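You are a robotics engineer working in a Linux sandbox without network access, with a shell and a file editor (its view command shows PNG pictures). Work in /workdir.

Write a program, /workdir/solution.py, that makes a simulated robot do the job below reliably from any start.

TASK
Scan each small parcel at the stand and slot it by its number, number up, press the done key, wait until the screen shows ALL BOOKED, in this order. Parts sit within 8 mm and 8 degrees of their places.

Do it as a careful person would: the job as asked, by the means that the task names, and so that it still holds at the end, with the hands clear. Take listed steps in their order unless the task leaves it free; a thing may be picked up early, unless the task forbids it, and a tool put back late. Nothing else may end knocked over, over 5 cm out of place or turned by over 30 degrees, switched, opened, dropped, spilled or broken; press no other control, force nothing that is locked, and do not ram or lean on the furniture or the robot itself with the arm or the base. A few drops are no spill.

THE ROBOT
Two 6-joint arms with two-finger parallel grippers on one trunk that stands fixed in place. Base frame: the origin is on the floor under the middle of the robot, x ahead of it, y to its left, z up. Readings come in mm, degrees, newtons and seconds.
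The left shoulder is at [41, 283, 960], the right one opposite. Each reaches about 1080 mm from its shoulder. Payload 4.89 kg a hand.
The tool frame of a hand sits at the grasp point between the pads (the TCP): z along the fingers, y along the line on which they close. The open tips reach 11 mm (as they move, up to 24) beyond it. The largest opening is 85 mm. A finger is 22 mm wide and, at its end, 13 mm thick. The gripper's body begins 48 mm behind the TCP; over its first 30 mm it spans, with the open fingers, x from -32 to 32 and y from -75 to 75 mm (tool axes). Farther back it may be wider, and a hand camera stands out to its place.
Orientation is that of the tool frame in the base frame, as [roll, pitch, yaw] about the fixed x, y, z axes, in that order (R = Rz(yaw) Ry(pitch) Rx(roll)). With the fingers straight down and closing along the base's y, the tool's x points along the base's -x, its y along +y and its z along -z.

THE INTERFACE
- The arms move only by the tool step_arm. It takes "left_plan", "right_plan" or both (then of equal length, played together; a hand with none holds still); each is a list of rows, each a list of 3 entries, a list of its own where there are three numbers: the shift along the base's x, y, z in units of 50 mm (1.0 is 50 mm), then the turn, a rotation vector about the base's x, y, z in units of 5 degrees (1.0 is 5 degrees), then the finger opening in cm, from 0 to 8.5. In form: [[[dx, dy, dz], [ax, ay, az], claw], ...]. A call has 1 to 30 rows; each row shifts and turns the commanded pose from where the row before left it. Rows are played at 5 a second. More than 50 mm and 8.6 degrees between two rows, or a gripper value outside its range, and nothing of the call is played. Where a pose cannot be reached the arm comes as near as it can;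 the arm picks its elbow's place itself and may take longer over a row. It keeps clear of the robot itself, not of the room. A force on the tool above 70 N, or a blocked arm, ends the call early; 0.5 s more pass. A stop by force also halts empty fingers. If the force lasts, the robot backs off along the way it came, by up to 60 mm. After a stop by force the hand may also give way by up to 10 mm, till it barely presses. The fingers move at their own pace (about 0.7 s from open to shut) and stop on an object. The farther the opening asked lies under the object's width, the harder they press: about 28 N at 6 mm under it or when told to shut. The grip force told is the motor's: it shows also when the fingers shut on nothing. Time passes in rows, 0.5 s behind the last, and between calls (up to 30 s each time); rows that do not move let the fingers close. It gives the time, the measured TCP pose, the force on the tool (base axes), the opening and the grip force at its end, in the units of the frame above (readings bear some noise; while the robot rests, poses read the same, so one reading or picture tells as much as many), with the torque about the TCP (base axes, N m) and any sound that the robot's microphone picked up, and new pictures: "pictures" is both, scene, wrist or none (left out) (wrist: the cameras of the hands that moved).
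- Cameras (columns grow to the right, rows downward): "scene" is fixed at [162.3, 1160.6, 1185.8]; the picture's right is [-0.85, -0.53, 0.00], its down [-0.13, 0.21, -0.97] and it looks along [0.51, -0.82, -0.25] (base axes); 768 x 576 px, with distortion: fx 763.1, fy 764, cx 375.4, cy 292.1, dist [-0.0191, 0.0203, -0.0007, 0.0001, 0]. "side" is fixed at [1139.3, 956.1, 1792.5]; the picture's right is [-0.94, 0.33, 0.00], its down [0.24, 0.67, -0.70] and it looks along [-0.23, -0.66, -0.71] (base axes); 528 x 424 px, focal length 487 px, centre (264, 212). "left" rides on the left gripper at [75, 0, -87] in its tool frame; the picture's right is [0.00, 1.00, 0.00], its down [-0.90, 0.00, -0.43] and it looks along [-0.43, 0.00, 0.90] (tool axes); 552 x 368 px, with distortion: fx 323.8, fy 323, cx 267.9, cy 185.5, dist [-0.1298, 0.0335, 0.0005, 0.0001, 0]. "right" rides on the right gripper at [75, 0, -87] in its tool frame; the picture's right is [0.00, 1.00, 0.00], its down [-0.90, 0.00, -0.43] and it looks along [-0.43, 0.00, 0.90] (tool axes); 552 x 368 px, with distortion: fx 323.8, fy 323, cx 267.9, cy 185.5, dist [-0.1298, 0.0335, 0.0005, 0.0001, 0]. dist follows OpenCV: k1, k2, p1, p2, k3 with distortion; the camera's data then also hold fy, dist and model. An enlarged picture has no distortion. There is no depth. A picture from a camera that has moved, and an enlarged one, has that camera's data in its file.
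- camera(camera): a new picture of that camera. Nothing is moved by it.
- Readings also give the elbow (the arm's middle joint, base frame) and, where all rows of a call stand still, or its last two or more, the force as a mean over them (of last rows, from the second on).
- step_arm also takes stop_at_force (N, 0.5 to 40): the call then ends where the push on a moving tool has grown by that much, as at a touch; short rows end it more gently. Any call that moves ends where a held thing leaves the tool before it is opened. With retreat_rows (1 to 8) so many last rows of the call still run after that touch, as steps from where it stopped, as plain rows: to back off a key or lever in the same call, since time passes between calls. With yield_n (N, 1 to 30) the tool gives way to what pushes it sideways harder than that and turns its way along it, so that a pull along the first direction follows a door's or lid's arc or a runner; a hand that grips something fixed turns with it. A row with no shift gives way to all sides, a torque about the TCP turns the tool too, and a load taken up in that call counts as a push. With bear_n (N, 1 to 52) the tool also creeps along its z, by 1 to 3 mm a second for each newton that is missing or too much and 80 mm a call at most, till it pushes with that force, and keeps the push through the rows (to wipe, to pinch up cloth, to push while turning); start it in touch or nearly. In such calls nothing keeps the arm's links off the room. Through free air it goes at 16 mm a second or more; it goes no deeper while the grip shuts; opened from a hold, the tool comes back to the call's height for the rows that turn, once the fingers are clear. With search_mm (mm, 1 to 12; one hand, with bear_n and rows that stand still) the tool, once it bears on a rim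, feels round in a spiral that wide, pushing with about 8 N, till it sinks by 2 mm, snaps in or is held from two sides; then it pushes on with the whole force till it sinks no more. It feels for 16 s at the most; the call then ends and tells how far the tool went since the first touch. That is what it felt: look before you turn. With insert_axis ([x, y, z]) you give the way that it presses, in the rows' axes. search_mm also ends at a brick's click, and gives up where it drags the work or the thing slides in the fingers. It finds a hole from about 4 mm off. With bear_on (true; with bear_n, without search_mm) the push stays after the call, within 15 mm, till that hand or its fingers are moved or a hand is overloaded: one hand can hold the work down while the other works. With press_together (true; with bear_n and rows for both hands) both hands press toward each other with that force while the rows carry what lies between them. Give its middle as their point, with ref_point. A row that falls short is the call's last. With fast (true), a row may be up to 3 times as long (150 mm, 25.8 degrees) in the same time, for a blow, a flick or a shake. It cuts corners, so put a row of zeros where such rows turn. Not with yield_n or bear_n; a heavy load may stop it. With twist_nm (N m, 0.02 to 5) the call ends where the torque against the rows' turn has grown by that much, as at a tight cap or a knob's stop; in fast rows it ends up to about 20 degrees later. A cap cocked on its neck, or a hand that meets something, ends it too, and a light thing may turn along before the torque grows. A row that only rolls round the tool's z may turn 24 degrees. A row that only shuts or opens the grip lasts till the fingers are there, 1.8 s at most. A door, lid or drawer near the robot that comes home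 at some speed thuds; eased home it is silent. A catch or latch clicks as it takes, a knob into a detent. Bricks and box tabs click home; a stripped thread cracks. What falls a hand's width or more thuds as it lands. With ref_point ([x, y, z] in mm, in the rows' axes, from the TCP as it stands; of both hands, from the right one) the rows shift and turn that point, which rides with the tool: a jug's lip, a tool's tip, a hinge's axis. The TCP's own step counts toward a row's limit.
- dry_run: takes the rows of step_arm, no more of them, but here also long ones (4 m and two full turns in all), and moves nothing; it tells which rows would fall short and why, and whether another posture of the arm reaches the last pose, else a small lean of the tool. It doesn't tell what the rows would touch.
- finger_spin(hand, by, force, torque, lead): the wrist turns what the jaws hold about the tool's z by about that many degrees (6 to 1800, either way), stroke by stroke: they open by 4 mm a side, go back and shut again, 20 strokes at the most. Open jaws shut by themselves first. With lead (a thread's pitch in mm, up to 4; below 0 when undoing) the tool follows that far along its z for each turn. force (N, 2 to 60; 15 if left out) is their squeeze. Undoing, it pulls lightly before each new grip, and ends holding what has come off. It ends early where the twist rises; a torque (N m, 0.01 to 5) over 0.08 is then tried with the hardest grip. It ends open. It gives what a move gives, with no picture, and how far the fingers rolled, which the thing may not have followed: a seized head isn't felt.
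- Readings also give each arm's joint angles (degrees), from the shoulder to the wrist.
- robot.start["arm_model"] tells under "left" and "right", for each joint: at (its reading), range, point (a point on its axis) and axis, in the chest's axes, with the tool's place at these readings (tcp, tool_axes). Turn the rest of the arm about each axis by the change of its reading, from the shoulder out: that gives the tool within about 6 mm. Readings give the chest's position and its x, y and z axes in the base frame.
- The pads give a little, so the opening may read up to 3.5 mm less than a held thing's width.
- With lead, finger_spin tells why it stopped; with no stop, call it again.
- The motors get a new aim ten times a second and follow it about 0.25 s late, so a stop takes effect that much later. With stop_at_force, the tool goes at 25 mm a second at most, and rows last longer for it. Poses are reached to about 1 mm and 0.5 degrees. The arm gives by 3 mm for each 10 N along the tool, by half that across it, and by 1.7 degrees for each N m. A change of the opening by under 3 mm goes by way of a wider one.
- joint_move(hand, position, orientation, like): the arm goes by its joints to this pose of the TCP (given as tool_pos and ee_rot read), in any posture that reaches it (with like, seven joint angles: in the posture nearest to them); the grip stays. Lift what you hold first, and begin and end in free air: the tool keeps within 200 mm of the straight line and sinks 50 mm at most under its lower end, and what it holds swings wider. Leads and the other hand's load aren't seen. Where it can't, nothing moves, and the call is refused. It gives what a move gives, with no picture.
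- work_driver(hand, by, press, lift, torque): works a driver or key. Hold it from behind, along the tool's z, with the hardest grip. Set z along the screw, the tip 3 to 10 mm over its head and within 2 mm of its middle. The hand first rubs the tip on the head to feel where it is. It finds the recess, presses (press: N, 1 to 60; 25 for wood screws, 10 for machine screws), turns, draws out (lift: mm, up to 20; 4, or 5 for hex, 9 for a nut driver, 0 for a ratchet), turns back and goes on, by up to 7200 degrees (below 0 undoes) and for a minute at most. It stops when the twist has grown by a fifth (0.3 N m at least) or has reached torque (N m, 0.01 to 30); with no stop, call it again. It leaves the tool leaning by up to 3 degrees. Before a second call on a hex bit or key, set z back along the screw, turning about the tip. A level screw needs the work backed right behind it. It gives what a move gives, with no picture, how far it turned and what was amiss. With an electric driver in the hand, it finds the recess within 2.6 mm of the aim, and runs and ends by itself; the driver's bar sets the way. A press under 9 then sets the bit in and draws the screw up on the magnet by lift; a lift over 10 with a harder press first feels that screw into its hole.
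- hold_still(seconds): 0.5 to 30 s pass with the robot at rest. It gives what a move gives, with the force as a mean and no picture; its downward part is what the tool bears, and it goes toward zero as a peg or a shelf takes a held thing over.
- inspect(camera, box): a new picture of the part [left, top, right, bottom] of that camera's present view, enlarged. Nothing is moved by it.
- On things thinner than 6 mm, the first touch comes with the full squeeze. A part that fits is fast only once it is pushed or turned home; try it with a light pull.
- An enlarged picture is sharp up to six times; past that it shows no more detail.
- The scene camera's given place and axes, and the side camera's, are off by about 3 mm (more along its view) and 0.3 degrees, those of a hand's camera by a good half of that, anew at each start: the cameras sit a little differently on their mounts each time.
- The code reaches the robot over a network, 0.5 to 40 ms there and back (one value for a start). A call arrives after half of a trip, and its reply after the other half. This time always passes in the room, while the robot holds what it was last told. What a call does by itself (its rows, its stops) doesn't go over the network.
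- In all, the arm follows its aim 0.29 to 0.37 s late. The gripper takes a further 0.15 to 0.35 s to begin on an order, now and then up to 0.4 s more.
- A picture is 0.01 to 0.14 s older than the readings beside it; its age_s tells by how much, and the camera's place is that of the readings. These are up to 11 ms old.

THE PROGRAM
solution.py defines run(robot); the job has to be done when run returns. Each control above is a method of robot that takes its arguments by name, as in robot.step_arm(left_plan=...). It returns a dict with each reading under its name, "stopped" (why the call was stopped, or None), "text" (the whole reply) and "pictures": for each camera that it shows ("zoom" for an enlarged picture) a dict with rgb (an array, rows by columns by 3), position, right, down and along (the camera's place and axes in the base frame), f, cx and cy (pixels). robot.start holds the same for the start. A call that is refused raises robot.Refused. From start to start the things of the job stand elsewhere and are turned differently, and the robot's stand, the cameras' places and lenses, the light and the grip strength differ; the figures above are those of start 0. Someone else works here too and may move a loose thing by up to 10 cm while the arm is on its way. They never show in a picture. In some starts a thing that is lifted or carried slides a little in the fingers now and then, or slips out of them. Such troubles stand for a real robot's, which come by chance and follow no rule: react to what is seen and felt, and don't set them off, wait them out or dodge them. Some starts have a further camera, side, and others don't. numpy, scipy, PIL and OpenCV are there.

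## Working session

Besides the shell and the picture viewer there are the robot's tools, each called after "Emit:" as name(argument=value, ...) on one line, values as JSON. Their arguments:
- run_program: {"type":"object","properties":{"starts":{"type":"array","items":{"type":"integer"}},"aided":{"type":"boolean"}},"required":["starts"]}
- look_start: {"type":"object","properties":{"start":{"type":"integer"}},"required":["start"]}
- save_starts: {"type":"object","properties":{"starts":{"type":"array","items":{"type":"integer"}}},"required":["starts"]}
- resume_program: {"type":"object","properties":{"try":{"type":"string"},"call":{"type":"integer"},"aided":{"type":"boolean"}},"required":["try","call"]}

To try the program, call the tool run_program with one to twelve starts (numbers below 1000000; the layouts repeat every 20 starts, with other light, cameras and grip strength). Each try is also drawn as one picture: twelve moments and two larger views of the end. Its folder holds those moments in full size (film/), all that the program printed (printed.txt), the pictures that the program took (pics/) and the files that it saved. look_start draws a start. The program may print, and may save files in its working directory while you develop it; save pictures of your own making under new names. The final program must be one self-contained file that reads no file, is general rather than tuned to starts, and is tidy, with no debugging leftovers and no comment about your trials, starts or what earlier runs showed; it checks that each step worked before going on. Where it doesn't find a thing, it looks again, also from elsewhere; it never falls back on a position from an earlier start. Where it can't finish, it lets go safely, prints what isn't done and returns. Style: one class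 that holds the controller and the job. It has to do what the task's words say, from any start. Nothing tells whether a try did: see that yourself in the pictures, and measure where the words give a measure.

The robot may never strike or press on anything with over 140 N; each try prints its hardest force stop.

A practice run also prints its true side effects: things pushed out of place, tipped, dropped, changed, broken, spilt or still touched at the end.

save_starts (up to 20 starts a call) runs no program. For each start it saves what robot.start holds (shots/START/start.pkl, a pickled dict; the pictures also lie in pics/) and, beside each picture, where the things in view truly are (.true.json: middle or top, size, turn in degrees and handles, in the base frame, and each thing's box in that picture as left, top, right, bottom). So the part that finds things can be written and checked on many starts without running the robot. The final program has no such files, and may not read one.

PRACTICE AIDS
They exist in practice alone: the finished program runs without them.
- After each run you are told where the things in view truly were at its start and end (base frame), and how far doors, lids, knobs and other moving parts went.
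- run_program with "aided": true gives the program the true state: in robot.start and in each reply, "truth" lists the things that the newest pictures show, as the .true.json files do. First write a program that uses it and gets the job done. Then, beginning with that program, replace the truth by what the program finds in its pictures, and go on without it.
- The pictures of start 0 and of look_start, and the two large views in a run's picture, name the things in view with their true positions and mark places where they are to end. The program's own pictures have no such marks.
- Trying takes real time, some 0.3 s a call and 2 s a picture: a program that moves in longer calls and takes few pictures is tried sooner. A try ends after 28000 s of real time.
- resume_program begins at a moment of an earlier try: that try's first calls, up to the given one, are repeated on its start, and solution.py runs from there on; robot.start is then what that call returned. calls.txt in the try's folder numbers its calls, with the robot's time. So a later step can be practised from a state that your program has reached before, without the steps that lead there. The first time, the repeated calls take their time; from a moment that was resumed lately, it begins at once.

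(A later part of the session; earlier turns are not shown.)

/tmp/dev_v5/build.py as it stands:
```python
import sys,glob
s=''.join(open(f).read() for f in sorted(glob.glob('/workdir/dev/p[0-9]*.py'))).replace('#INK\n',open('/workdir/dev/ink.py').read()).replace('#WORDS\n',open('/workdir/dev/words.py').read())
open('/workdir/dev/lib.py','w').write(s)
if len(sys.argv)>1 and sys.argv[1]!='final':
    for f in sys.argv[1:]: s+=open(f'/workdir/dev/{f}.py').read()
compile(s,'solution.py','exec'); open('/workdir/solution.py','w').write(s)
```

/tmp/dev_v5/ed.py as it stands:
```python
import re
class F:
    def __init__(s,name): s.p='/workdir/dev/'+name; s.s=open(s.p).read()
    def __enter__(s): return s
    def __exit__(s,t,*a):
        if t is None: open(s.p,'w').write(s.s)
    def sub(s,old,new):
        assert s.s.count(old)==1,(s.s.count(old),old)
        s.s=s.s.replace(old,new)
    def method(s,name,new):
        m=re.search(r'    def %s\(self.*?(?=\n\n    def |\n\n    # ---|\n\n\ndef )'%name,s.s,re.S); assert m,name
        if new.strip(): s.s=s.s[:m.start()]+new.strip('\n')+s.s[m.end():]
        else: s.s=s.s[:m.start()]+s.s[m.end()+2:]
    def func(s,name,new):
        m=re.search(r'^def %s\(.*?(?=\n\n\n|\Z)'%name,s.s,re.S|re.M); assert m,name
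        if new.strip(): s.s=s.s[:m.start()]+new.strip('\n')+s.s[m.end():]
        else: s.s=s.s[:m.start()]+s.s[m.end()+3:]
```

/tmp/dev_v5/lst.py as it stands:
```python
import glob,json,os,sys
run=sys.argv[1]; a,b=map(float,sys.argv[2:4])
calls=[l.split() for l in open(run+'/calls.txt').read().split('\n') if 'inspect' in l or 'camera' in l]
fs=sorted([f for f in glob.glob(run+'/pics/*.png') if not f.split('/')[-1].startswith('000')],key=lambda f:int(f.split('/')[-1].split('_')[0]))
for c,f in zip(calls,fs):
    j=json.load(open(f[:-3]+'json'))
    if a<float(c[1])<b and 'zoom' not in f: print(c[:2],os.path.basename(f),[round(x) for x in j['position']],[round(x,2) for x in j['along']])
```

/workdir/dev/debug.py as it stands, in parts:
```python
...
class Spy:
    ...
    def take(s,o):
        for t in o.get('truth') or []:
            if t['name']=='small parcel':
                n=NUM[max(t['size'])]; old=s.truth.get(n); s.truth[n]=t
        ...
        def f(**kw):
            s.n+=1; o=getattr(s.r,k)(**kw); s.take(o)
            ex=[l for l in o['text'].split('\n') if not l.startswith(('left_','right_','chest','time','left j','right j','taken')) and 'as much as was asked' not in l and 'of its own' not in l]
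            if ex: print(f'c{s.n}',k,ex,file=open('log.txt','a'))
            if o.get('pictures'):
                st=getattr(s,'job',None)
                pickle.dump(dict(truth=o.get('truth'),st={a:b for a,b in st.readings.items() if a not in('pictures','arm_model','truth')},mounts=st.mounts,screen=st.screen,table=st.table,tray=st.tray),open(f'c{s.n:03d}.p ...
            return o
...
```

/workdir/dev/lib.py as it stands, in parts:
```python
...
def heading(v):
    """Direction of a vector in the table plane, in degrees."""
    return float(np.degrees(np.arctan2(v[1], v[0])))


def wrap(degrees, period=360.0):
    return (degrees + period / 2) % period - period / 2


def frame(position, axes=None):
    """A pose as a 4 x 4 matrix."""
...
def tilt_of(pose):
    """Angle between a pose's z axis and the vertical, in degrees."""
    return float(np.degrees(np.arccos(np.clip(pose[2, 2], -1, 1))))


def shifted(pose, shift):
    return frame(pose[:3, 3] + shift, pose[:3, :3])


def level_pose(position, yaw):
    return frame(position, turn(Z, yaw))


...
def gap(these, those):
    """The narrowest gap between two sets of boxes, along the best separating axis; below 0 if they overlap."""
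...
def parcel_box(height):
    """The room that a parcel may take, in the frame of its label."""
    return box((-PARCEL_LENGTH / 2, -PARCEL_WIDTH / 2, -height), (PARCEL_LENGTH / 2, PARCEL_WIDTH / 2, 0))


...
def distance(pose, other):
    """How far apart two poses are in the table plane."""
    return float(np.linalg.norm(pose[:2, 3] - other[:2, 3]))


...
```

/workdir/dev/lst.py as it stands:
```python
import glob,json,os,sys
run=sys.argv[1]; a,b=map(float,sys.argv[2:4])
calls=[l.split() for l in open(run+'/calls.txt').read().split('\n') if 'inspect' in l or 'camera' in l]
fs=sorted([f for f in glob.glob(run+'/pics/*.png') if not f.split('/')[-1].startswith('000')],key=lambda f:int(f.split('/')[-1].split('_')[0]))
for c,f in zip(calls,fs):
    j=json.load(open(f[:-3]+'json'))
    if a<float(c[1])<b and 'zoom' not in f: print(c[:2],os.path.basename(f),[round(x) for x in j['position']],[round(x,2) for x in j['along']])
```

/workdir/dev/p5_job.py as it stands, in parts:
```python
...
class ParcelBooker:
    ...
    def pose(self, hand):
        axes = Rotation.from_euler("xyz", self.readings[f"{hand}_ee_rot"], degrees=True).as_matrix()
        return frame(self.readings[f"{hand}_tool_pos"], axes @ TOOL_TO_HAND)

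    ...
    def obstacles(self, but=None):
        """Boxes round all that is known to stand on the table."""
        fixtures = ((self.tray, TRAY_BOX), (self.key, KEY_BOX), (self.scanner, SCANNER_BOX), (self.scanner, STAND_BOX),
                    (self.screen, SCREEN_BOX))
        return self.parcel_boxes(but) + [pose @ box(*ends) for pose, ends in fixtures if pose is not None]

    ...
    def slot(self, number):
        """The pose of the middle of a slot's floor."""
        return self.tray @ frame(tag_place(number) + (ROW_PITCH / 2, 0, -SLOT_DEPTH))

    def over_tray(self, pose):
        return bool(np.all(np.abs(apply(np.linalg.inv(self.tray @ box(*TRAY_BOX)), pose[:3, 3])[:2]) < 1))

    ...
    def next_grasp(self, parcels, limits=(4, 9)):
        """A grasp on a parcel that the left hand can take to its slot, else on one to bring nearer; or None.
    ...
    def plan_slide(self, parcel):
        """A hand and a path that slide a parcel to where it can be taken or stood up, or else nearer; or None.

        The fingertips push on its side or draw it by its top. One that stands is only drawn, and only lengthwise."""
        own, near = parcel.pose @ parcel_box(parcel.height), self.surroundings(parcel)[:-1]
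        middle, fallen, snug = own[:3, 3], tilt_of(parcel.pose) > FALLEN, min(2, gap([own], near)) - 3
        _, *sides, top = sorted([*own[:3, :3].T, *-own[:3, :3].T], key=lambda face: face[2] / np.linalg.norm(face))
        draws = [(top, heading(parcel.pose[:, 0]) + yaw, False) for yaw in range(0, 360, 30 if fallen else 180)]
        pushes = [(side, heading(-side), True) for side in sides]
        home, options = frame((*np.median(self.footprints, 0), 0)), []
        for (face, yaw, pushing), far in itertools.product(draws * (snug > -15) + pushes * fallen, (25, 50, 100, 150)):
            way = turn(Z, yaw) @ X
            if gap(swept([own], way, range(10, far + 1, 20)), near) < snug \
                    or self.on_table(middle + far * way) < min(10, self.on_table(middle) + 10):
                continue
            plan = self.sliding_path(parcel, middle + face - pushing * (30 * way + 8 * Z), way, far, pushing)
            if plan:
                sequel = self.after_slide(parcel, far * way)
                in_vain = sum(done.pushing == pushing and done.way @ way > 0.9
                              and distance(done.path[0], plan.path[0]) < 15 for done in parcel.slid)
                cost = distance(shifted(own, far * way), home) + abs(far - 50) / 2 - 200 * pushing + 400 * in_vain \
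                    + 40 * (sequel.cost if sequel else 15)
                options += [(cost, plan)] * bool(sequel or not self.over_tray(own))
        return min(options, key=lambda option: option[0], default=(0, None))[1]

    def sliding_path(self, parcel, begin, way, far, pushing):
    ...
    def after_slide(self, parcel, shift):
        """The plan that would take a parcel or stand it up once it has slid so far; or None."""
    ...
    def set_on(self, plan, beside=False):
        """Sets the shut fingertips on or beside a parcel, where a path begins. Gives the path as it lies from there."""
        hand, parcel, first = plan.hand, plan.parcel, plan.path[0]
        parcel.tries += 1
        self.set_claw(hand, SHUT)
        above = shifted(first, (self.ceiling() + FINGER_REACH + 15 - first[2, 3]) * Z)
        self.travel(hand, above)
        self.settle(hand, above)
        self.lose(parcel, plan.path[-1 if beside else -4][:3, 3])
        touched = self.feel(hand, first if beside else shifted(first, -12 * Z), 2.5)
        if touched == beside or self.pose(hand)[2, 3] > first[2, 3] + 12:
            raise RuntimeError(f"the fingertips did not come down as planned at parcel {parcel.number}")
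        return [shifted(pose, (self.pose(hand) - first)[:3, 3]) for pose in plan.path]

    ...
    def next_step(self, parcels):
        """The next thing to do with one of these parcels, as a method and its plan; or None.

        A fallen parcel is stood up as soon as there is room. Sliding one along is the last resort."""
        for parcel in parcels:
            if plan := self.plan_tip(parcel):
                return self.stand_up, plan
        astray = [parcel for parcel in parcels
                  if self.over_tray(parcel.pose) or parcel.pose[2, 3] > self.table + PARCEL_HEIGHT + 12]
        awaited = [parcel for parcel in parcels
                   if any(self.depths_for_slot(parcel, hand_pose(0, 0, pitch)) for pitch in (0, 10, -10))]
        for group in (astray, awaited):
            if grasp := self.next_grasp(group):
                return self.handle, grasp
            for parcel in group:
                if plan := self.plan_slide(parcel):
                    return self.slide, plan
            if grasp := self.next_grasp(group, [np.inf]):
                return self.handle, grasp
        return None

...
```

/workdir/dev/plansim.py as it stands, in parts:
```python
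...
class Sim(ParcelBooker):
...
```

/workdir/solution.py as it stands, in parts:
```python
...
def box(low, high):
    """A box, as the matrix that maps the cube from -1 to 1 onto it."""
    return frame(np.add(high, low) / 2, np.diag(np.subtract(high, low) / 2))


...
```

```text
[272s c128] HANDLE 2 left slot cost 0.0 room 10.5 open 66 tilt 0 way 0.0 [ -0.   0. -14.] [ 686.7 -201.3  813. ]
[319s c157]   slotted [-0.4 -0.3 86.9] 0.0 ([716.0, 298.0, 789.0], 0.0, 0)
[319s c157] no step
[319s c157] HANDLE 10 right relay cost 0.0 room 6.5 open 66 tilt 0 way 0.0 [  0.  -0. -14.] [ 668.1 -300.   806.9]
[359s c181] no step
[359s c181] DRAW 1 right [24.6 -4.5  0. ] lean 0 ([818.0, -187.0, 778.0], 170.0, 0)
[406s c192]   drawn ([840.0, -191.0, 778.0], 170.0, 0)
[406s c192] no step
[406s c192] HANDLE 10 left slot cost 0.0 room 10.5 open 66 tilt 0 way 0.0 [  0.   0. -14.] [ 668.4 -195.9  806.3]
[451s c221]   slotted [ 0.5  0.  80.8] 0.1 ([873.0, 88.0, 786.0], -180.0, 0)
[451s c221] no step
[451s c221] HANDLE 6 right relay cost 0.0 room 10.5 open 66 tilt 0 way 0.0 [  0.  -0. -14.] [ 938.7 -302.9  817.2]
c231 step_arm ['stopped in row 6 (right hand): the held thing left the tool; the commanded pose is now the measured one']
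[473s c231] TROUBLE parcel 6 slipped out of the right hand ([946.0, -269.0, 791.0], 175.0, 31) [ 939.7 -301.9  928.4]
[473s c233] SLIP {'name': 'small parcel', 'centre': [946.0, -269.0, 791.0], 'size': [115.0, 46.0, 90.0], 'yaw': 175.0, 'tilt': 31, 'foot_top_z': [740.0, 841.0]}
[476s c235] no step
[476s c235] HANDLE 5 right relay cost 0.6 room 8.2 open 66 tilt 0 way 0.0 [ 12.   0. -14.] [ 673.1 -375.   799.7]
[508s c255] no step
[508s c255] HANDLE 5 left slot cost 0.0 room 10.5 open 66 tilt 0 way 0.0 [  0.   0. -14.] [ 668.9 -195.5  799.8]
c265 step_arm ['stopped in row 6 (left hand): the held thing left the tool; the commanded pose is now the measured one']
[528s c265] TROUBLE parcel 5 slipped out of the left hand ([668.0, -198.0, 777.0], -180.0, 0) [ 666.9 -196.5  912.4]
[528s c267] SLIP {'name': 'small parcel', 'centre': [668.0, -198.0, 777.0], 'size': [125.0, 46.0, 74.0], 'yaw': -180.0, 'tilt': 0, 'foot_top_z': [740.0, 814.0]}
[532s c269] no step
[532s c269] HANDLE 4 right relay cost 0.0 room 7.5 open 60 tilt 0 way 0.0 [  0.   0. -14.] [ 860.2 -395.7  809.4]
[562s c286] TROUBLE parcel 4 met something on its way down ([668.0, -197.0, 890.0], 180.0, 0) [ 669.1 -196.9  917.4]
[570s c291] CAP

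start 13: the program ran to its end; ended at 617 s after 291 calls; force stops 0; side effects: none; picture: runs/028_start13/film.png
truly, at the start (base frame, mm): small parcel middle [677.0, -12.0, 776.0], turned -4.0 degrees; small parcel middle [682.0, -125.0, 783.0], turned 178.0 degrees; small parcel middle [725.0, -203.0, 780.0], turned 174.0 degrees; small parcel middle [687.0, -282.0, 777.0], turned 180.0 degrees; small parcel middle [715.0, -388.0, 784.0], turned -46.0 degrees; small parcel middle [822.0, -2.0, 781.0], turned -3.0 degrees; small parcel middle [926.0, -119.0, 778.0], turned -171.0 degrees; small parcel middle [877.0, -206.0, 785.0], turned 179.0 degrees; small parcel middle [870.0, -283.0, 782.0], turned 165.0 degrees; small parcel middle [949.0, -368.0, 779.0], turned 170.0 degrees; done key middle [723.0, 60.0, 764.0], slid to -0.0 (shut 0.0, open 3.0); arrivals screen middle [1125.0, -170.0, 870.0], turned -90.0 degrees
truly, at the end (base frame, mm): small parcel middle [677.0, -12.0, 776.0], turned -4.0 degrees; small parcel middle [682.0, -125.0, 783.0], turned 178.0 degrees; small parcel middle [725.0, -203.0, 780.0], turned 174.0 degrees; small parcel middle [687.0, -282.0, 777.0], turned 180.0 degrees; small parcel middle [715.0, -388.0, 784.0], turned -46.0 degrees; small parcel middle [786.0, -110.0, 762.0], turned 100.0 degrees; small parcel middle [926.0, -119.0, 778.0], turned -171.0 degrees; small parcel middle [877.0, -206.0, 785.0], turned 179.0 degrees; small parcel middle [870.0, -283.0, 782.0], turned 165.0 degrees; small parcel middle [949.0, -368.0, 779.0], turned 170.0 degrees; done key middle [723.0, 60.0, 764.0], slid to -0.0 (shut 0.0, open 3.0); arrivals screen middle [1125.0, -170.0, 870.0], turned -90.0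 degrees; arrivals notice middle [1048.0, 393.0, 834.0], turned -93.0 degrees; track roller middle [735.0, 616.0, 766.0], turned -90.0 degrees; track roller middle [735.0, 672.0, 766.0], turned -90.0 degrees
truly, parts that move: done key slides from 0 (shut) to 3 (open) mm: -0 at the start, -0 to 1.9 on the way, -0 at the end
ft [40.   0.8  0. ] lean 0 ([708.0, 84.0, 787.0], 90.0, 93)
[236s c129]   drawn ([729.0, 84.0, 787.0], 90.0, 89)
[237s c131]   search 9 (array([689.7,  85.6, 782.6]), 89) ([729.0, 84.0, 787.0], 90.0, 89)
[243s c135]   seen (array([689.2,  85.6, 785.8]), 89)
[243s c135] PUSH 9 left [-40.    0.3   0. ] lean 0 ([729.0, 84.0, 787.0], 90.0, 89)
[261s c144]   drawn ([707.0, 84.0, 786.0], 90.0, 94)
[275s c152]   search 9 (array([668.2,  84.3, 779.7]), 94) ([707.0, 84.0, 786.0], 90.0, 94)
[285s c156]   seen (array([667. ,  84.8, 782.2]), 94)
[285s c156] PUSH 9 left [40.   0.9  0. ] lean 0 ([707.0, 84.0, 786.0], 90.0, 94)
[305s c166]   drawn ([728.0, 85.0, 787.0], 90.0, 91)
[306s c168]   search 9 (array([688.1,  85. , 781.2]), 91) ([728.0, 85.0, 787.0], 90.0, 91)
[313s c172]   seen (array([687.3,  85.2, 784.5]), 91)
[313s c172] PUSH 9 left [40.   0.3  0. ] lean 0 ([728.0, 85.0, 787.0], 90.0, 91)
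[335s c184]   drawn ([778.0, 72.0, 775.0], 100.0, 68)
[336s c186]   search 9 (array([741. ,  66.7, 788.8]), 68) ([778.0, 72.0, 775.0], 100.0, 68)
[345s c190]   seen (array([741.1,  66.9, 788.9]), 68)
[345s c190] PUSH 9 left [39.4  6.9  0. ] lean 0 ([778.0, 72.0, 775.0], 100.0, 68)
[364s c199]   drawn ([803.0, 76.0, 762.0], 100.0, 90)
[366s c201]   search 9 (array([763.5,  70.4, 759.7]), 90) ([803.0, 76.0, 762.0], 100.0, 90)
[366s c201]   seen (array([763.5,  70.4, 759.7]), 90)
[366s c201] DRAW 9 left [  8.3 -49.3   0. ] lean 0 ([803.0, 76.0, 762.0], 100.0, 90)
[387s c210]   drawn ([811.0, 30.0, 762.0], 100.0, 90)
[408s c218]   search 9 (array([771.6,  23.9, 760.3]), 90) ([811.0, 30.0, 762.0], 100.0, 90)
[408s c218]   seen (array([771.6,  23.9, 760.3]), 90)
[408s c218] DRAW 9 left [  8.4 -49.3   0. ] lean 0 ([811.0, 30.0, 762.0], 100.0, 90)
[431s c229]   drawn ([820.0, -18.0, 762.0], 100.0, 90)
[453s c237]   search 9 (array([780.4, -23.8, 760.6]), 90) ([820.0, -18.0, 762.0], 100.0, 90)
[468s c242]   seen (array([779.8, -25.2, 761.6]), 90)
[468s c242] PUSH 9 left [  6.7 -39.4   0. ] lean 0 ([820.0, -18.0, 762.0], 100.0, 90)
[486s c248]   drawn ([820.0, -18.0, 762.0], 100.0, 90)
[511s c258]   search 9 (array([781.9, -24. , 758.3]), 90) ([820.0, -18.0, 762.0], 100.0, 90)
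[525s c263]   seen (array([780. , -25.3, 761.4]), 90)
[525s c263] DRAW 9 right [-34.8 -93.8   0. ] lean 0 ([820.0, -18.0, 762.0], 100.0, 90)
[549s c274]   drawn ([786.0, -110.0, 762.0], 100.0, 90)
[580s c286]   body 6 [(array([835.9, 164.8, 817.5]), -2)] ([786.0, -110.0, 762.0], 100.0, 90) 20s
[617s c291] CAP

start 14: the program ran to its end; ended at 153 s after 93 calls; force stops 0; side effects: none; picture: runs/028_start14/film.png
truly, at the start (base frame, mm): small parcel middle [706.0, -81.0, 776.0], turned 171.0 degrees; small parcel middle [675.0, -181.0, 783.0], turned -179.0 degrees; small parcel middle [700.0, -254.0, 780.0], turned -175.0 degrees; small parcel middle [683.0, -325.0, 777.0], turned -178.0 degrees; small parcel middle [688.0, -444.0, 784.0], turned -48.0 degrees; small parcel middle [875.0, -41.0, 781.0], turned 39.0 degrees; small parcel middle [876.0, -186.0, 778.0], turned 179.0 degrees; small parcel middle [836.0, -253.0, 785.0], turned -178.0 degrees; small parcel middle [842.0, -374.0, 782.0], turned 162.0 degrees; small parcel middle [995.0, -382.0, 779.0], turned 49.0 degrees; done key middle [723.0, 10.0, 764.0], slid to -0.0 (shut 0.0, open 3.0); arrivals screen middle [1125.0, -220.0, 870.0], turned -90.0 degrees
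truly, at the end (base frame, mm): small parcel middle [872.0, 347.0, 782.0], turned 0.0 degrees; small parcel middle [675.0, -181.0, 783.0], turned -179.0 degrees; small parcel middle [700.0, -254.0, 780.0], turned -175.0 degrees; small parcel middle [683.0, -325.0, 777.0], turned -178.0 degrees; small parcel middle [688.0, -444.0, 784.0], turned -48.0 degrees; small parcel middle [875.0, -41.0, 781.0], turned 39.0 degrees; small parcel middle [876.0, -186.0, 778.0], turned 179.0 degrees; small parcel middle [836.0, -253.0, 785.0], turned -178.0 degrees; small parcel middle [842.0, -374.0, 782.0], turned 162.0 degrees; small parcel middle [995.0, -382.0, 779.0], turned 49.0 degrees; done key middle [723.0, 10.0, 764.0], slid to -0.0 (shut 0.0, open 3.0); arrivals screen middle [1125.0, -220.0, 870.0], turned -90.0 degrees; arrivals notice middle [1143.0, 288.0, 834.0], turned -104.0 degrees; track roller middle [735.0, 566.0, 766.0], turned -90.0 degrees; thumb nut middle [938.0, 640.0, 749.0], turned -180.0 degrees; track roller middle [735.0, 622.0, 766.0], turned -90.0 degrees
truly, parts that move: done key slides from 0 (shut) to 3 (open) mm: -0 at the start, -0 to -0 on the way, -0 at the end
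[97s c59] LAID b 7 ([783.0, 40.0, 793.0], -85.0, 20) key [721.3   9.7 767.6]
[102s c62]   search 7 (array([783.8,  27.7, 828. ]), 20) ([783.0, 40.0, 793.0], -85.0, 20)
[102s c62]   seen (array([783.8,  27.7, 828. ]), 20)
[102s c62] HANDLE 7 left slot cost 1.3 room 10.5 open 66 tilt 20 way 0.0 [ -0.   0. -14.] [783.5  32.5 814.8]
[153s c93]   slotted [ 0.4 -0.4 71.2] 0.1 ([872.0, 347.0, 782.0], 0.0, 0)

start 15: the program ran to its end; ended at 496 s after 292 calls; force stops 0; side effects: none; picture: runs/028_start15/film.png
truly, at the start (base frame, mm): small parcel middle [685.0, -30.0, 776.0], turned 22.0 degrees; small parcel middle [696.0, -129.0, 783.0], turned 178.0 degrees; small parcel middle [729.0, -204.0, 780.0], turned -172.0 degrees; small parcel middle [688.0, -283.0, 777.0], turned -172.0 degrees; small parcel middle [677.0, -372.0, 784.0], turned -167.0 degrees; small parcel middle [841.0, -25.0, 781.0], turned 33.0 degrees; small parcel middle [907.0, -134.0, 778.0], turned -168.0 degrees; small parcel middle [870.0, -214.0, 785.0], turned -178.0 degrees; small parcel middle [894.0, -290.0, 782.0], turned -179.0 degrees; small parcel middle [921.0, -368.0, 779.0], turned 167.0 degrees; done key middle [723.0, 60.0, 764.0], slid to -0.0 (shut 0.0, open 3.0); arrivals screen middle [1125.0, -170.0, 870.0], turned -90.0 degrees
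truly, at the end (base frame, mm): small parcel middle [867.0, -86.0, 761.0], turned 13.0 degrees; small parcel middle [717.0, 397.0, 789.0], turned 180.0 degrees; small parcel middle [872.0, 188.0, 786.0], turned 180.0 degrees; small parcel middle [688.0, -283.0, 777.0], turned -172.0 degrees; small parcel middle [677.0, -372.0, 784.0], turned -167.0 degrees; small parcel middle [845.0, 20.0, 762.0], turned 138.0 degrees; small parcel middle [717.0, 468.0, 784.0], turned -180.0 degrees; small parcel middle [752.0, -197.0, 785.0], turned 180.0 degrees; small parcel middle [894.0, -290.0, 782.0], turned -179.0 degrees; small parcel middle [921.0, -368.0, 779.0], turned 167.0 degrees; done key middle [723.0, 60.0, 764.0], slid to -0.0 (shut 0.0, open 3.0); arrivals screen middle [1125.0, -170.0, 870.0], turned -90.0 degrees; arrivals notice middle [1045.0, 321.0, 834.0], turned -92.0 degrees
truly, parts that move: done key slides from 0 (shut) to 3 (open) mm: -0 at the start, -0 to 0.2 on the way, -0 at the end
rcel 7 slipped out of the left hand; trying again
parcel 6 met something on its way down; trying again
parcel 6 met something on its way down; trying again
[100s c59] LAID b 9 ([766.0, 73.0, 784.0], 135.0, 82) key [721.   59.2 766.8]
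[115s c66]   search 9 (array([738.3,  42.8, 786.9]), 82) ([766.0, 73.0, 784.0], 135.0, 82)
[123s c70]   seen (array([738.3,  42.4, 788.2]), 82)
[123s c70] PUSH 9 left [ 45.7 -46.2   0. ] lean 0 ([766.0, 73.0, 784.0], 135.0, 82)
[144s c81]   drawn ([811.0, 58.0, 775.0], 138.0, 69)
[146s c83]   search 9 (array([785. ,  27.7, 787.5]), 69) ([811.0, 58.0, 775.0], 138.0, 69)
[153s c87]   seen (array([784.4,  28.2, 788.1]), 69)
[153s c87] no step
[153s c87] HANDLE 7 left slot cost 0.7 room 6.1 open 66 tilt 0 way 0.0 [  0.   0. -10.] [684.6 -30.9 801.9]
[173s c98] TROUBLE parcel 7 slipped out of the left hand ([865.0, -85.0, 761.0], 13.0, 90) [818.2  15.2 935.7]
[173s c100] SLIP {'name': 'small parcel', 'centre': [865.0, -85.0, 761.0], 'size': [114.0, 42.0, 72.0], 'yaw': 13.0, 'tilt': 90, 'foot_top_z': [740.0, 782.0]}
[175s c101] PUSH 9 left [26.5 30.   0. ] lean 0 ([816.0, 63.0, 772.0], 137.0, 90)
[194s c110]   drawn ([826.0, 73.0, 762.0], 137.0, 90)
[206s c116]   search 9 (array([797.3,  41.9, 760.4]), 90) ([826.0, 73.0, 762.0], 137.0, 90)
[214s c120]   seen (array([797.5,  42.3, 760.5]), 90)
[214s c120] no step
[214s c120] HANDLE 2 left slot cost 0.0 room 7.5 open 60 tilt 0 way 0.0 [  0.   0. -14.] [ 695.1 -129.2  811.8]
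[262s c152]   slotted [ 0.5 -0.4 86.2] 0.1 ([717.0, 397.0, 789.0], 180.0, 0)
[262s c152] no step
[262s c152] HANDLE 1 right relay cost 2.7 room 6.4 open 60 tilt 0 way 0.0 [ 0. -0.  2.] [ 906.3 -135.7  818.9]
[298s c174] no step
[298s c174] HANDLE 1 left slot cost 0.0 room 10.5 open 66 tilt 0 way 0.0 [ 0.  0. -6.] [701.9 -72.1 811.7]
[352s c209]   slotted [ 0.6  0.3 76.6] -0.0 ([717.0, 468.0, 784.0], -180.0, 0)
[352s c209] no step
[352s c209] HANDLE 10 left slot cost 1.3 room 5.5 open 56 tilt 10 way 0.0 [  0.   0. -14.] [ 729.8 -203.8  807.3]
[408s c244]   slotted [-0.4  0.1 80.1] -0.3 ([872.0, 188.0, 786.0], 180.0, 0)
[408s c244] no step
[408s c244] HANDLE 6 right relay cost 0.0 room 7.2 open 60 tilt 0 way 0.0 [  0.   0. -14.] [ 870.2 -214.   817.1]
[438s c260] TROUBLE parcel 6 met something on its way down ([752.0, -97.0, 894.0], 180.0, 1) [751.7 -96.8 926.2]
[471s c281] DRAW 9 left [ 30.2 -95.3   0. ] lean 15 ([826.0, 73.0, 762.0], 137.0, 90)
[496s c292]   drawn ([845.0, 20.0, 762.0], 138.0, 90)
[496s c292] CAP

start 17: the program ran to its end; ended at 166 s after 97 calls; force stops 0; side effects: none; picture: runs/028_start17/film.png
truly, at the start (base frame, mm): small parcel middle [619.0, 4.0, 776.0], turned 76.0 degrees; small parcel middle [700.0, -122.0, 783.0], turned -179.0 degrees; small parcel middle [695.0, -196.0, 780.0], turned -179.0 degrees; small parcel middle [676.0, -278.0, 777.0], turned 165.0 degrees; small parcel middle [654.0, -397.0, 784.0], turned 120.0 degrees; small parcel middle [895.0, 6.0, 781.0], turned 2.0 degrees; small parcel middle [853.0, -67.0, 778.0], turned -178.0 degrees; small parcel middle [849.0, -199.0, 785.0], turned -179.0 degrees; small parcel middle [918.0, -275.0, 782.0], turned -167.0 degrees; small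 parcel middle [779.0, -390.0, 779.0], turned 136.0 degrees; done key middle [723.0, 60.0, 764.0], slid to -0.0 (shut 0.0, open 3.0); arrivals screen middle [1125.0, -170.0, 870.0], turned -90.0 degrees
truly, at the end (base frame, mm): small parcel middle [619.0, 4.0, 776.0], turned 76.0 degrees; small parcel middle [700.0, -122.0, 783.0], turned -179.0 degrees; small parcel middle [695.0, -196.0, 780.0], turned -179.0 degrees; small parcel middle [676.0, -278.0, 777.0], turned 165.0 degrees; small parcel middle [654.0, -397.0, 784.0], turned 120.0 degrees; small parcel middle [895.0, 6.0, 781.0], turned 2.0 degrees; small parcel middle [717.0, 467.0, 784.0], turned 0.0 degrees; small parcel middle [849.0, -199.0, 785.0], turned -179.0 degrees; small parcel middle [918.0, -275.0, 782.0], turned -167.0 degrees; small parcel middle [779.0, -390.0, 779.0], turned 136.0 degrees; done key middle [723.0, 60.0, 764.0], slid to -0.0 (shut 0.0, open 3.0); arrivals screen middle [1125.0, -170.0, 870.0], turned -90.0 degrees; track roller middle [735.0, 616.0, 766.0], turned -90.0 degrees; track roller middle [735.0, 672.0, 766.0], turned -90.0 degrees; roller holder middle [735.0, 700.0, 755.0], turned -90.0 degrees; track roller middle [735.0, 728.0, 766.0], turned -90.0 degrees
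truly, parts that move: done key slides from 0 (shut) to 3 (open) mm: -0 at the start, -0 to -0 on the way, -0 at the end
[104s c60] LAID b 1 ([789.0, 95.0, 797.0], -82.0, 19) key [722.1  60.  767. ]
[110s c63]   search 1 (array([789.3,  83.2, 834. ]), 20) ([789.0, 95.0, 797.0], -82.0, 19)
[110s c63]   seen (array([789.3,  83.2, 834. ]), 20)
[110s c63] HANDLE 1 left slot cost 1.2 room 10.5 open 66 tilt 20 way 0.1 [ -0.   0. -14.] [789.4  87.9 820.8]
[166s c97]   slotted [ 0.7 -0.3 75.7] 0.1 ([717.0, 467.0, 784.0], 0.0, 0)
```

```bash
cd /workdir/runs; grep -A3 "c74\] PUSH" 028_start2/log.txt; grep -A3 "c242\] PUSH" 028_start13/log.txt; sed -n 74,82p 028_start2/calls.txt | tr '\n' ';'; grep -h "LAID\|PUSH\|DRAW\|drawn" 028_start13/log.txt | head -9; grep -h "LAID\|PUSH\|DRAW\|drawn" 028_start5/log.txt | head -8;  grep -h "LAID\|PUSH\|DRAW\|drawn" 028_start11/log.txt | head -6; cd 028_start2/pics; ls | grep scene | head; python3 /workdir/dev/lst.py .. 100 140
```

```text
[123s c74] PUSH 9 left [  26. -112.    0.] lean 0 ([751.0, 101.0, 794.0], -77.0, 91)
[137s c81]   touch [ 0.3 -1.4  3. ]
[137s c82]   drawn ([751.0, 101.0, 794.0], -77.0, 91)
[156s c92]   search 9 (array([710.4,  90.7, 792.4]), 90) ([751.0, 101.0, 794.0], -77.0, 91)
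[468s c242] PUSH 9 left [  6.7 -39.4   0. ] lean 0 ([820.0, -18.0, 762.0], 100.0, 90)
[486s c247]   touch [-0.6  0.3  1.5]
[486s c248]   drawn ([820.0, -18.0, 762.0], 100.0, 90)
[511s c258]   search 9 (array([781.9, -24. , 758.3]), 90) ([820.0, -18.0, 762.0], 100.0, 90)
74 123.3 s camera;75 126.9 s step_arm;76 129.2 s step_arm;77 130.2 s step_arm;78 131.2 s step_arm;79 132.2 s step_arm;80 133.2 s step_arm;81 136.6 s step_arm;82 136.6 s camera;[105s c62] LAID b 9 ([759.0, 99.0, 794.0], 98.0, 90) key [722.9  61.3 766.5]
[131s c75] PUSH 9 left [-64.4  -9.1   0. ] lean 0 ([759.0, 99.0, 794.0], 98.0, 90)
[151s c84]   drawn ([715.0, 93.0, 793.0], 97.0, 90)
[173s c96] PUSH 9 left [  4.7 -39.7   0. ] lean 0 ([715.0, 93.0, 793.0], 97.0, 90)
[194s c108]   drawn ([708.0, 84.0, 787.0], 90.0, 93)
[218s c120] PUSH 9 left [40.   0.8  0. ] lean 0 ([708.0, 84.0, 787.0], 90.0, 93)
[236s c129]   drawn ([729.0, 84.0, 787.0], 90.0, 89)
[243s c135] PUSH 9 left [-40.    0.3   0. ] lean 0 ([729.0, 84.0, 787.0], 90.0, 89)
[261s c144]   drawn ([707.0, 84.0, 786.0], 90.0, 94)
[106s c62] LAID b 9 ([769.0, 122.0, 784.0], -56.0, 81) key [723.2 107.8 767.1]
[129s c73] PUSH 9 left [ 36.4 -53.9   0. ] lean 0 ([769.0, 122.0, 784.0], -56.0, 81)
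[153s c85]   drawn ([833.0, 90.0, 762.0], -61.0, 90)
[165s c91] PUSH 9 left [ 19.7 -34.8   0. ] lean 15 ([833.0, 90.0, 762.0], -61.0, 90)
[186s c100]   drawn ([849.0, 66.0, 762.0], -60.0, 90)
[207s c110] DRAW 9 left [-21.6 -12.5   0. ] lean 0 ([849.0, 66.0, 762.0], -60.0, 90)
[228s c119]   drawn ([829.0, 56.0, 762.0], -57.0, 90)
[249s c129] PUSH 9 right [33.5 21.8  0. ] lean 0 ([829.0, 56.0, 762.0], -57.0, 90)
[105s c59] LAID b 7 ([769.0, -11.0, 784.0], -56.0, 83) key [720.9 -39.6 767. ]
[134s c71] PUSH 7 left [ 22.4 -33.1   0. ] lean 0 ([769.0, -11.0, 784.0], -56.0, 83)
[159s c84]   drawn ([781.0, -22.0, 778.0], -47.0, 89)
[171s c90] PUSH 7 left [ 26.7 -29.8   0. ] lean 0 ([781.0, -22.0, 778.0], -47.0, 89)
[191s c99]   drawn ([797.0, -32.0, 772.0], -42.0, 83)
[215s c110] DRAW 9 right [-16.1 -19.1   0. ] lean 0 ([858.0, -87.0, 781.0], 50.0, 0)
000_scene.json
000_scene.png
075_scene.json
075_scene.png
101_scene.json
101_scene.png
129_scene.json
129_scene.png
154_scene.json
154_scene.png
['64', '105.0'] 079_left.png [671, 114, 1090] [0.4, 0.0, -0.92]
['66', '108.6'] 081_left.png [673, 245, 1091] [0.36, -0.36, -0.86]
['68', '113.3'] 084_left.png [672, -18, 1090] [0.36, 0.36, -0.86]
['70', '117.0'] 086_left.png [563, 114, 1090] [0.61, -0.01, -0.79]
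['72', '121.1'] 089_left.png [551, 54, 970] [0.69, 0.16, -0.7]
['74', '123.3'] 091_left.png [590, -19, 971] [0.53, 0.48, -0.7]
['82', '136.6'] 101_scene.png [388, 891, 1296] [0.44, -0.76, -0.47]
```

```bash
cd /workdir/dev; cat > /tmp/fix4.py <<'EOF'
import sys; sys.path.insert(0,'/workdir/dev')
from ed import F
with F('p5_job.py') as f:
    f.sub('if touched == beside or self.pose','if not (touched or beside) or self.pose')
    f.sub('''            if plan:
                sequel = self.after_slide(parcel, far * way)
                in_vain = sum(done.pushing == pushing and done.way @ way > 0.9
                              and distance(done.path[0], plan.path[0]) < 15 for done in parcel.slid)
                cost = distance(shifted(own, far * way), home) + abs(far - 50) / 2 - 200 * pushing + 400 * in_vain \\
                    + 40 * (sequel.cost if sequel else 15)
                options += [(cost, plan)] * bool(sequel or not self.over_tray(own))
        return min(options, key=lambda option: option[0], default=(0, None))[1]
''','''            if plan:
                there, plan.sequel = shifted(own, far * way), self.after_slide(parcel, far * way)
                in_vain = sum(done.pushing == pushing and done.way @ way > 0.9
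                              and distance(done.path[0], plan.path[0]) < 15 for done in parcel.slid)
                plan.cost = 40 * (plan.sequel.cost if plan.sequel else 20) + distance(there, home) + far / 4 \\
                    - 4 * min(gap([there], near), 40) * fallen - 60 * pushing + 400 * in_vain + 30 * parcel.tries
                plans += [plan] * bool(plan.sequel or not self.over_tray(own))
        return min(plans, key=lambda plan: plan.cost, default=None)
''')
    f.sub('home, options = frame((*np.median','home, plans = frame((*np.median')
    f.sub('''            for parcel in group:
                if plan := self.plan_slide(parcel):
                    return self.slide, plan
            if grasp := self.next_grasp(group, [np.inf]):
                return self.handle, grasp
''','''            plan = min(filter(None, map(self.plan_slide, group)), key=lambda plan: plan.cost, default=None)
            if not (plan and plan.sequel) and (grasp := self.next_grasp(group, [np.inf])):
                return self.handle, grasp
            if plan:
                return self.slide, plan
''')
    f.sub('''A fallen parcel is stood up as soon as there is room. Sliding one along is the last resort."""''',
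          '''A fallen parcel is stood up as soon as there is room. One is slid along only when none is easy to take."""''')
EOF
python3 /tmp/fix4.py; python3 build.py final; cat > mc.py <<'EOF'
import sys; sys.path.insert(0,'/workdir/dev')
from plansim import *
cv2.setNumThreads(1)
seed,T=map(int,sys.argv[1:3]); rng=np.random.default_rng(seed); t0=time.time()
while time.time()-t0<T:
    st=int(rng.integers(20)); j=Sim(st); n=int(rng.integers(1,11)); off=j.key[:3,3]-(722,60,767)
    for m,p in j.parcels.items():
        p.pose=j.slot(m)@frame(p.height*Z); p.scanned=True
    p=j.parcels[n]
    while True:
        c=off+(rng.uniform(680,930),rng.uniform(-120,120),762); yaw=rng.choice([0,180])+rng.normal(0,35)
        p.pose=level_pose(c,yaw)@frame(p.height/2*X,np.column_stack([Y,Z,X]))
        if gap([p.pose@parcel_box(p.height)],j.obstacles(but=p))>-4: break
    out=[]
    for k in range(6):
        s=j.next_step([p])
        if s is None: out.append('NONE'); break
        g=s[1]
        if s[0].__name__=='stand_up': out.append('TIP%.0f'%tilt_of(g.path[-4])); break
        if s[0].__name__=='handle': out.append('GRASP'); break
        far=np.linalg.norm((g.path[-1]-g.path[0])[:3,3])-15*g.pushing
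        out.append('%s%s(%.0f@%.0f t%.0f)'%('push' if g.pushing else 'draw','' if g.sequel else '?',far,heading(g.way),tilt_of(g.path[0]))); p.pose=shifted(p.pose,far*g.way); p.slid.append(g)
    print(st,off[:2].round(),(c-off)[:2].round(),round(wrap(yaw)),' '.join(out),flush=True)
EOF
(python3 mc.py 1 130 > /tmp/mc1.txt 2>&1 &); python3 mc.py 2 130 > /tmp/mc2.txt 2>&1; sleep 10; cat /tmp/mc1.txt /tmp/mc2.txt | awk '{k=$NF; c[substr(k,1,3)]++} END{for(x in c) print x,c[x]}'; cat /tmp/mc1.txt /tmp/mc2.txt | grep -c "push\|draw"; cat /tmp/mc1.txt /tmp/mc2.txt | grep "?\|NONE\|Error"; grep "push\|draw" /tmp/mc1.txt | head -12
```

```text
NON 3
TIP 98
63
9 [  0. 100.] [918. -85.] -148 draw?(150@-118 t15) push?(25@122 t0) draw(150@152 t0) TIP20
1 [0. 0.] [868.   9.] 174 draw?(150@-96 t15) push(150@174 t0) TIP20
18 [  0. -50.] [815. -54.] -172 push?(150@-82 t0) draw(150@-142 t0) TIP20
15 [0. 0.] [868. -84.] -159 draw?(150@-129 t0) draw(100@-129 t0) TIP20
16 [ 50. -50.] [798. -54.] -170 push?(150@-80 t0) push(150@-170 t0) TIP20
0 [0. 0.] [889. -52.] 164 draw?(150@-106 t15) push(150@164 t0) TIP20
17 [0. 0.] [845. -61.] -173 draw?(150@-113 t0) push(100@-173 t0) TIP20
4 [   0. -100.] [909.  46.] -180 push?(25@90 t30) NONE
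16 [ 50. -50.] [836.  46.] 172 draw?(150@-98 t15) draw(150@-158 t0) TIP20
15 [0. 0.] [812.  27.] 160 draw?(150@-110 t0) push(100@-110 t0) TIP20
15 [0. 0.] [899. -19.] -168 draw?(150@-108 t15) push(150@-168 t0) TIP20
8 [  0. -50.] [896. -15.] -171 draw?(150@-111 t15) push(150@-171 t0) TIP20
10 [  0. 100.] [923.  22.] -170 push?(25@100 t42) push?(25@100 t42) NONE
2 [0. 0.] [897.  71.] 174 draw?(150@-96 t42) push?(150@-96 t30) push(150@174 t0) TIP20
1 [0. 0.] [908.  57.] -176 push?(25@94 t30) NONE
19 [0. 0.] [859. -63.] -150 push?(100@-60 t0) push?(100@-150 t15) push(100@-150 t0) TIP20
14 [  0. -50.] [910.  -4.] -159 draw?(150@-129 t30) draw(150@-129 t0) TIP20
15 [0. 0.] [892.  38.] 142 draw?(150@-98 t30) push(150@-128 t15) TIP20
7 [0. 0.] [ 875. -107.] -155 push?(100@-155 t15) push(100@-155 t0) TIP20
0 [0. 0.] [909. -24.] 168 draw?(150@-102 t15) draw(150@-162 t0) TIP20
9 [  0. 100.] [918. -85.] -148 draw?(150@-118 t15) push?(25@122 t0) draw(150@152 t0) TIP20
1 [0. 0.] [868.   9.] 174 draw?(150@-96 t15) push(150@174 t0) TIP20
18 [  0. -50.] [815. -54.] -172 push?(150@-82 t0) draw(150@-142 t0) TIP20
3 [  0. -50.] [836.  66.] 71 draw(150@-79 t0) TIP45
15 [0. 0.] [868. -84.] -159 draw?(150@-129 t0) draw(100@-129 t0) TIP20
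1 [0. 0.] [877. -74.] 162 draw(150@-168 t0) TIP20
16 [ 50. -50.] [798. -54.] -170 push?(150@-80 t0) push(150@-170 t0) TIP20
0 [0. 0.] [889. -52.] 164 draw?(150@-106 t15) push(150@164 t0) TIP20
13 [0. 0.] [904. -19.] 26 draw(150@-124 t15) TIP45
17 [0. 0.] [845. -61.] -173 draw?(150@-113 t0) push(100@-173 t0) TIP20
17 [0. 0.] [ 888. -105.] 158 draw(150@-172 t0) TIP20
16 [ 50. -50.] [ 779. -119.] -143 push(150@-143 t0) TIP20
```

```bash
cd /workdir/dev; (timeout 330 sh -c "python3 plansim.py 8 10 0; python3 plansim.py 0 9 3" > /tmp/ps_a.txt 2>&1 &) ; timeout 330 python3 plansim.py 9 20 3 > /tmp/ps_b.txt 2>&1; sleep 3; cat /tmp/ps_a.txt /tmp/ps_b.txt | sed -E 's/ [0-9]+[lr][S-]\([0-8],t[0-9]+\)/./g'
```

```text
8 27s............... 1rDRAW(150,t42). LEFT []
9 24s............. 9rDRAW(150,t30). LEFT []
0 21s................. LEFT []
1 24s................. LEFT []
2 32s................ LEFT []
3 18s................ LEFT []
4 26s.................. LEFT []
5 75s................ LEFT []
6 26s.................. LEFT []
7 20s................. LEFT []
9 22s............... LEFT []
10 22s................ LEFT []
11 53s................... LEFT []
12 28s.................. LEFT []
13 21s................ LEFT []
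14 19s................. LEFT []
15 20s................. LEFT []
16 43s.................. LEFT []
17 22s............... LEFT []
18 28s.................. LEFT []
19 18s................. LEFT []
```

```bash
cd /workdir/dev; awk 'length>120{print FILENAME": "FNR": "length}' /workdir/solution.py; sed -n '/    def plan_slide/,/    def on_table/p;/    def set_on/,/    def free_hand/p;/    def next_step/,/    def press_key/p' p5_job.py
```

```text
    def plan_slide(self, parcel):
        """A hand and a path that slide a parcel to where it can be taken or stood up, or else nearer; or None.

        The fingertips push on its side or draw it by its top. One that stands is only drawn, and only lengthwise."""
        own, near = parcel.pose @ parcel_box(parcel.height), self.surroundings(parcel)[:-1]
        middle, fallen, snug = own[:3, 3], tilt_of(parcel.pose) > FALLEN, min(2, gap([own], near)) - 3
        _, *sides, top = sorted([*own[:3, :3].T, *-own[:3, :3].T], key=lambda face: face[2] / np.linalg.norm(face))
        draws = [(top, heading(parcel.pose[:, 0]) + yaw, False) for yaw in range(0, 360, 30 if fallen else 180)]
        pushes = [(side, heading(-side), True) for side in sides]
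        home, plans = frame((*np.median(self.footprints, 0), 0)), []
        for (face, yaw, pushing), far in itertools.product(draws * (snug > -15) + pushes * fallen, (25, 50, 100, 150)):
            way = turn(Z, yaw) @ X
            if gap(swept([own], way, range(10, far + 1, 20)), near) < snug \
                    or self.on_table(middle + far * way) < min(10, self.on_table(middle) + 10):
                continue
            plan = self.sliding_path(parcel, middle + face - pushing * (30 * way + 8 * Z), way, far, pushing)
            if plan:
                there, plan.sequel = shifted(own, far * way), self.after_slide(parcel, far * way)
                in_vain = sum(done.pushing == pushing and done.way @ way > 0.9
                              and distance(done.path[0], plan.path[0]) < 15 for done in parcel.slid)
                plan.cost = 40 * (plan.sequel.cost if plan.sequel else 20) + distance(there, home) + far / 4 \
                    - 4 * min(gap([there], near), 40) * fallen - 60 * pushing + 400 * in_vain + 30 * parcel.tries
                plans += [plan] * bool(plan.sequel or not self.over_tray(own))
        return min(plans, key=lambda plan: plan.cost, default=None)

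    def sliding_path(self, parcel, begin, way, far, pushing):
        """A hand and a path that take the shut fingertips from a place along a way, clear of all else; or None."""
        own, near, fingers = parcel.pose @ parcel_box(parcel.height), self.surroundings(parcel), gripper_boxes(SHUT)
        for pitch, hand in itertools.product((0, 15, 30, 42), self.hands_by(begin)):
            outward, length = heading(begin - self.arms[hand].base), far + 15 * pushing
            for swing in [wrap(heading(way) - outward, 90)] if pushing else (0, 45, -45):
                first = hand_pose(begin, outward, pitch) @ hand_pose(0, swing) \
                    @ frame((FINGER_WIDTH / 2 * (pitch > 0), 0, FINGER_REACH))
                last, down = shifted(first, length * way), swept(first @ fingers, Z)
                boxes = [*down, *swept(last @ fingers, Z), *swept(first @ fingers, way, range(0, length, 25))]
                if all(self.reaches(hand, shifted(pose, lift * Z)) for pose in (first, last) for lift in (-8, 90)) \
                        and gap(boxes, near) > 5 and gap(down, [own] * pushing) > 4:
                    return SimpleNamespace(hand=hand, parcel=parcel, way=way, pushing=pushing,
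                                           path=[first] + self.between(hand, first, last, 8.0))
        return None

    def after_slide(self, parcel, shift):
        """The plan that would take a parcel or stand it up once it has slid so far; or None."""
        moved = SimpleNamespace(**{**vars(parcel), "pose": shifted(parcel.pose, shift)})
        if tilt_of(parcel.pose) < FALLEN:
            return self.next_grasp([moved])
        flat = laid_flat(moved, self.table)
        if gap([flat @ parcel_box(parcel.height)], self.obstacles(but=parcel)) > 0:
            moved.pose = flat
        return self.plan_tip(moved)

    def on_table(self, place):
    def set_on(self, plan, beside=False):
        """Sets the shut fingertips on or beside a parcel, where a path begins. Gives the path as it lies from there."""
        hand, parcel, first = plan.hand, plan.parcel, plan.path[0]
        parcel.tries += 1
        self.set_claw(hand, SHUT)
        above = shifted(first, (self.ceiling() + FINGER_REACH + 15 - first[2, 3]) * Z)
        self.travel(hand, above)
        self.settle(hand, above)
        self.lose(parcel, plan.path[-1 if beside else -4][:3, 3])
        touched = self.feel(hand, first if beside else shifted(first, -12 * Z), 2.5)
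        if not (touched or beside) or self.pose(hand)[2, 3] > first[2, 3] + 12:
            raise RuntimeError(f"the fingertips did not come down as planned at parcel {parcel.number}")
        return [shifted(pose, (self.pose(hand) - first)[:3, 3]) for pose in plan.path]

    def stand_up(self, plan):
        """Tips a parcel from its side onto its foot."""
        hand, path = plan.hand, self.set_on(plan)
        self.play(hand, path[:1] * 4 + path[1:-3], bear_n=8, bear_on=True)
        drift = (self.pose(hand) - path[-4])[:3, 3]
        for goal in path[-3:]:
            self.feel(hand, shifted(goal, drift), 15)
        self.free_hand()

    def slide(self, plan):
        """Pushes a parcel along, or draws it along under the fingertips."""
        plan.parcel.slid.append(plan)
        hand, path = plan.hand, self.set_on(plan, beside=plan.pushing)
        if plan.pushing:
            self.feel(hand, path[-1], 12)
        else:
            self.play(hand, path[:1] * 4 + path[1:], bear_n=4)
        away = -10 * plan.way if plan.pushing else 40 * Z
        self.play(hand, self.between(hand, self.pose(hand), shifted(self.pose(hand), away), 10.0))
        self.free_hand()

    def free_hand(self):
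    def next_step(self, parcels):
        """The next thing to do with one of these parcels, as a method and its plan; or None.

        A fallen parcel is stood up as soon as there is room. One is slid along only when none is easy to take."""
        for parcel in parcels:
            if plan := self.plan_tip(parcel):
                return self.stand_up, plan
        astray = [parcel for parcel in parcels
                  if self.over_tray(parcel.pose) or parcel.pose[2, 3] > self.table + PARCEL_HEIGHT + 12]
        awaited = [parcel for parcel in parcels
                   if any(self.depths_for_slot(parcel, hand_pose(0, 0, pitch)) for pitch in (0, 10, -10))]
        for group in (astray, awaited):
            if grasp := self.next_grasp(group):
                return self.handle, grasp
            plan = min(filter(None, map(self.plan_slide, group)), key=lambda plan: plan.cost, default=None)
            if not (plan and plan.sequel) and (grasp := self.next_grasp(group, [np.inf])):
                return self.handle, grasp
            if plan:
                return self.slide, plan
        return None

    def slot_next(self):
        """Takes one step with one parcel. Tells whether nothing is left that can be done."""
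        if not self.unfinished():
            self.check_tray()
            return not self.unfinished()
        todo = [parcel for parcel in self.unfinished() if parcel.tries < MOST_TRIES]
        if not todo or self.readings["time_s"] > MOST_SECONDS:
            return True
        if lost := [parcel for parcel in todo if parcel.pose is None and not parcel.sought]:
            self.seek(lost[0])
        elif step := self.next_step([parcel for parcel in todo if parcel.pose is not None]):
            step[0](step[1])
        else:
            self.snags.clear()
            for parcel in todo:
                parcel.sought, parcel.tries = False, parcel.tries + 3
                if parcel.pose is not None and tilt_of(parcel.pose) > 1:
                    self.lose(parcel, parcel.pose[:3, 3])
        return False

    def press_key(self):
```

```bash
cd /workdir/dev; cat > /tmp/fix5.py <<'EOF'
import sys; sys.path.insert(0,'/workdir/dev')
from ed import F
with F('p5_job.py') as f:
    f.sub('''        draws = [(top, heading(parcel.pose[:, 0]) + yaw, False) for yaw in range(0, 360, 30 if fallen else 180)]
        pushes = [(side, heading(-side), True) for side in sides]
''','''        sunk, on_key = snug < -15, gap([own], [self.key @ box((-20, -20, 0), (20, 20, 20))]) < 0
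        draws = [(top, heading(parcel.pose[:, 0]) + yaw, False) for yaw in range(0, 360, 30 if fallen else 180)
                 if not (sunk or on_key)]
        pushes = [(side, heading(-side), True) for side in sides if fallen]
''')
    f.sub('itertools.product(draws * (snug > -15) + pushes * fallen, (25','itertools.product(draws + pushes, (25')
EOF
python3 /tmp/fix5.py; python3 build.py final; python3 /tmp/t120.py; timeout 100 python3 plansim.py 8 9 0; awk 'length>120{print FILENAME": "FNR": "length}' /workdir/solution.py; cp /workdir/solution.py /tmp/final_b.py; md5sum /workdir/solution.py; grep -n "open(\|truth\|pickle\|Debug" /workdir/solution.py; tail -5 /workdir/solution.py
```

```text
530_right [9, 6, 8, 10, 5]
[681.6   1.3 780.6] tilt 89.58808230823513 x axis [ 5.7 95.8 28.2] z [-99.8   5.8   0.7] gap -5.196454057858084
slide right [657.3  -1.4 798. ] [164.7  -9.5   0. ] 14.999999999999996
607_right [6, 9, 10]
[682.7  -0.2 780.3] tilt 89.55951861464008 x axis [ 4.8 95.8 28.1] z [-99.9   4.8   0.8] gap -5.0907389086391674
slide left [658.4   4.5 797.9] [164.8  -8.    0. ] 14.999999999999996
627_right [6, 10]
[683.1  -1.5 780.9] tilt 89.65939639950362 x axis [ 4.1 95.8 28.3] z [-99.9   4.1   0.6] gap -4.155927198759564
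slide right [653.1  -0.3 796.9] [164.9  -6.8   0. ] 0.0
645_right [6, 9, 10]
[695.3  -6.  768.4] tilt 88.9341783079018 x axis [ 5.9 96.7 24.8] z [-99.8   5.6   1.9] gap -15.966821590453101
slide right [665.3  -4.4 784.4] [114.8  -6.4   0. ] 0.0
8 21s 9lS(0,t0) 7lS(0,t0) 2lS(0,t0) 6r-(0,t0) 6lS(0,t0) 10r-(0,t0) 10lS(0,t0) 4r-(0,t0) 4lS(0,t0) 8r-(0,t0) 8lS(0,t0) 3r-(3,t0) 3lS(0,t0) 5r-(0,t0) 5lS(0,t0) 1rDRAW(150,t42) 1lS(1,t0) LEFT []
b4e2626d66bf8b27a8f41e8f1ef682ff  /workdir/solution.py
                self.let_go()


def run(robot):
    ParcelBooker(robot).run()
```

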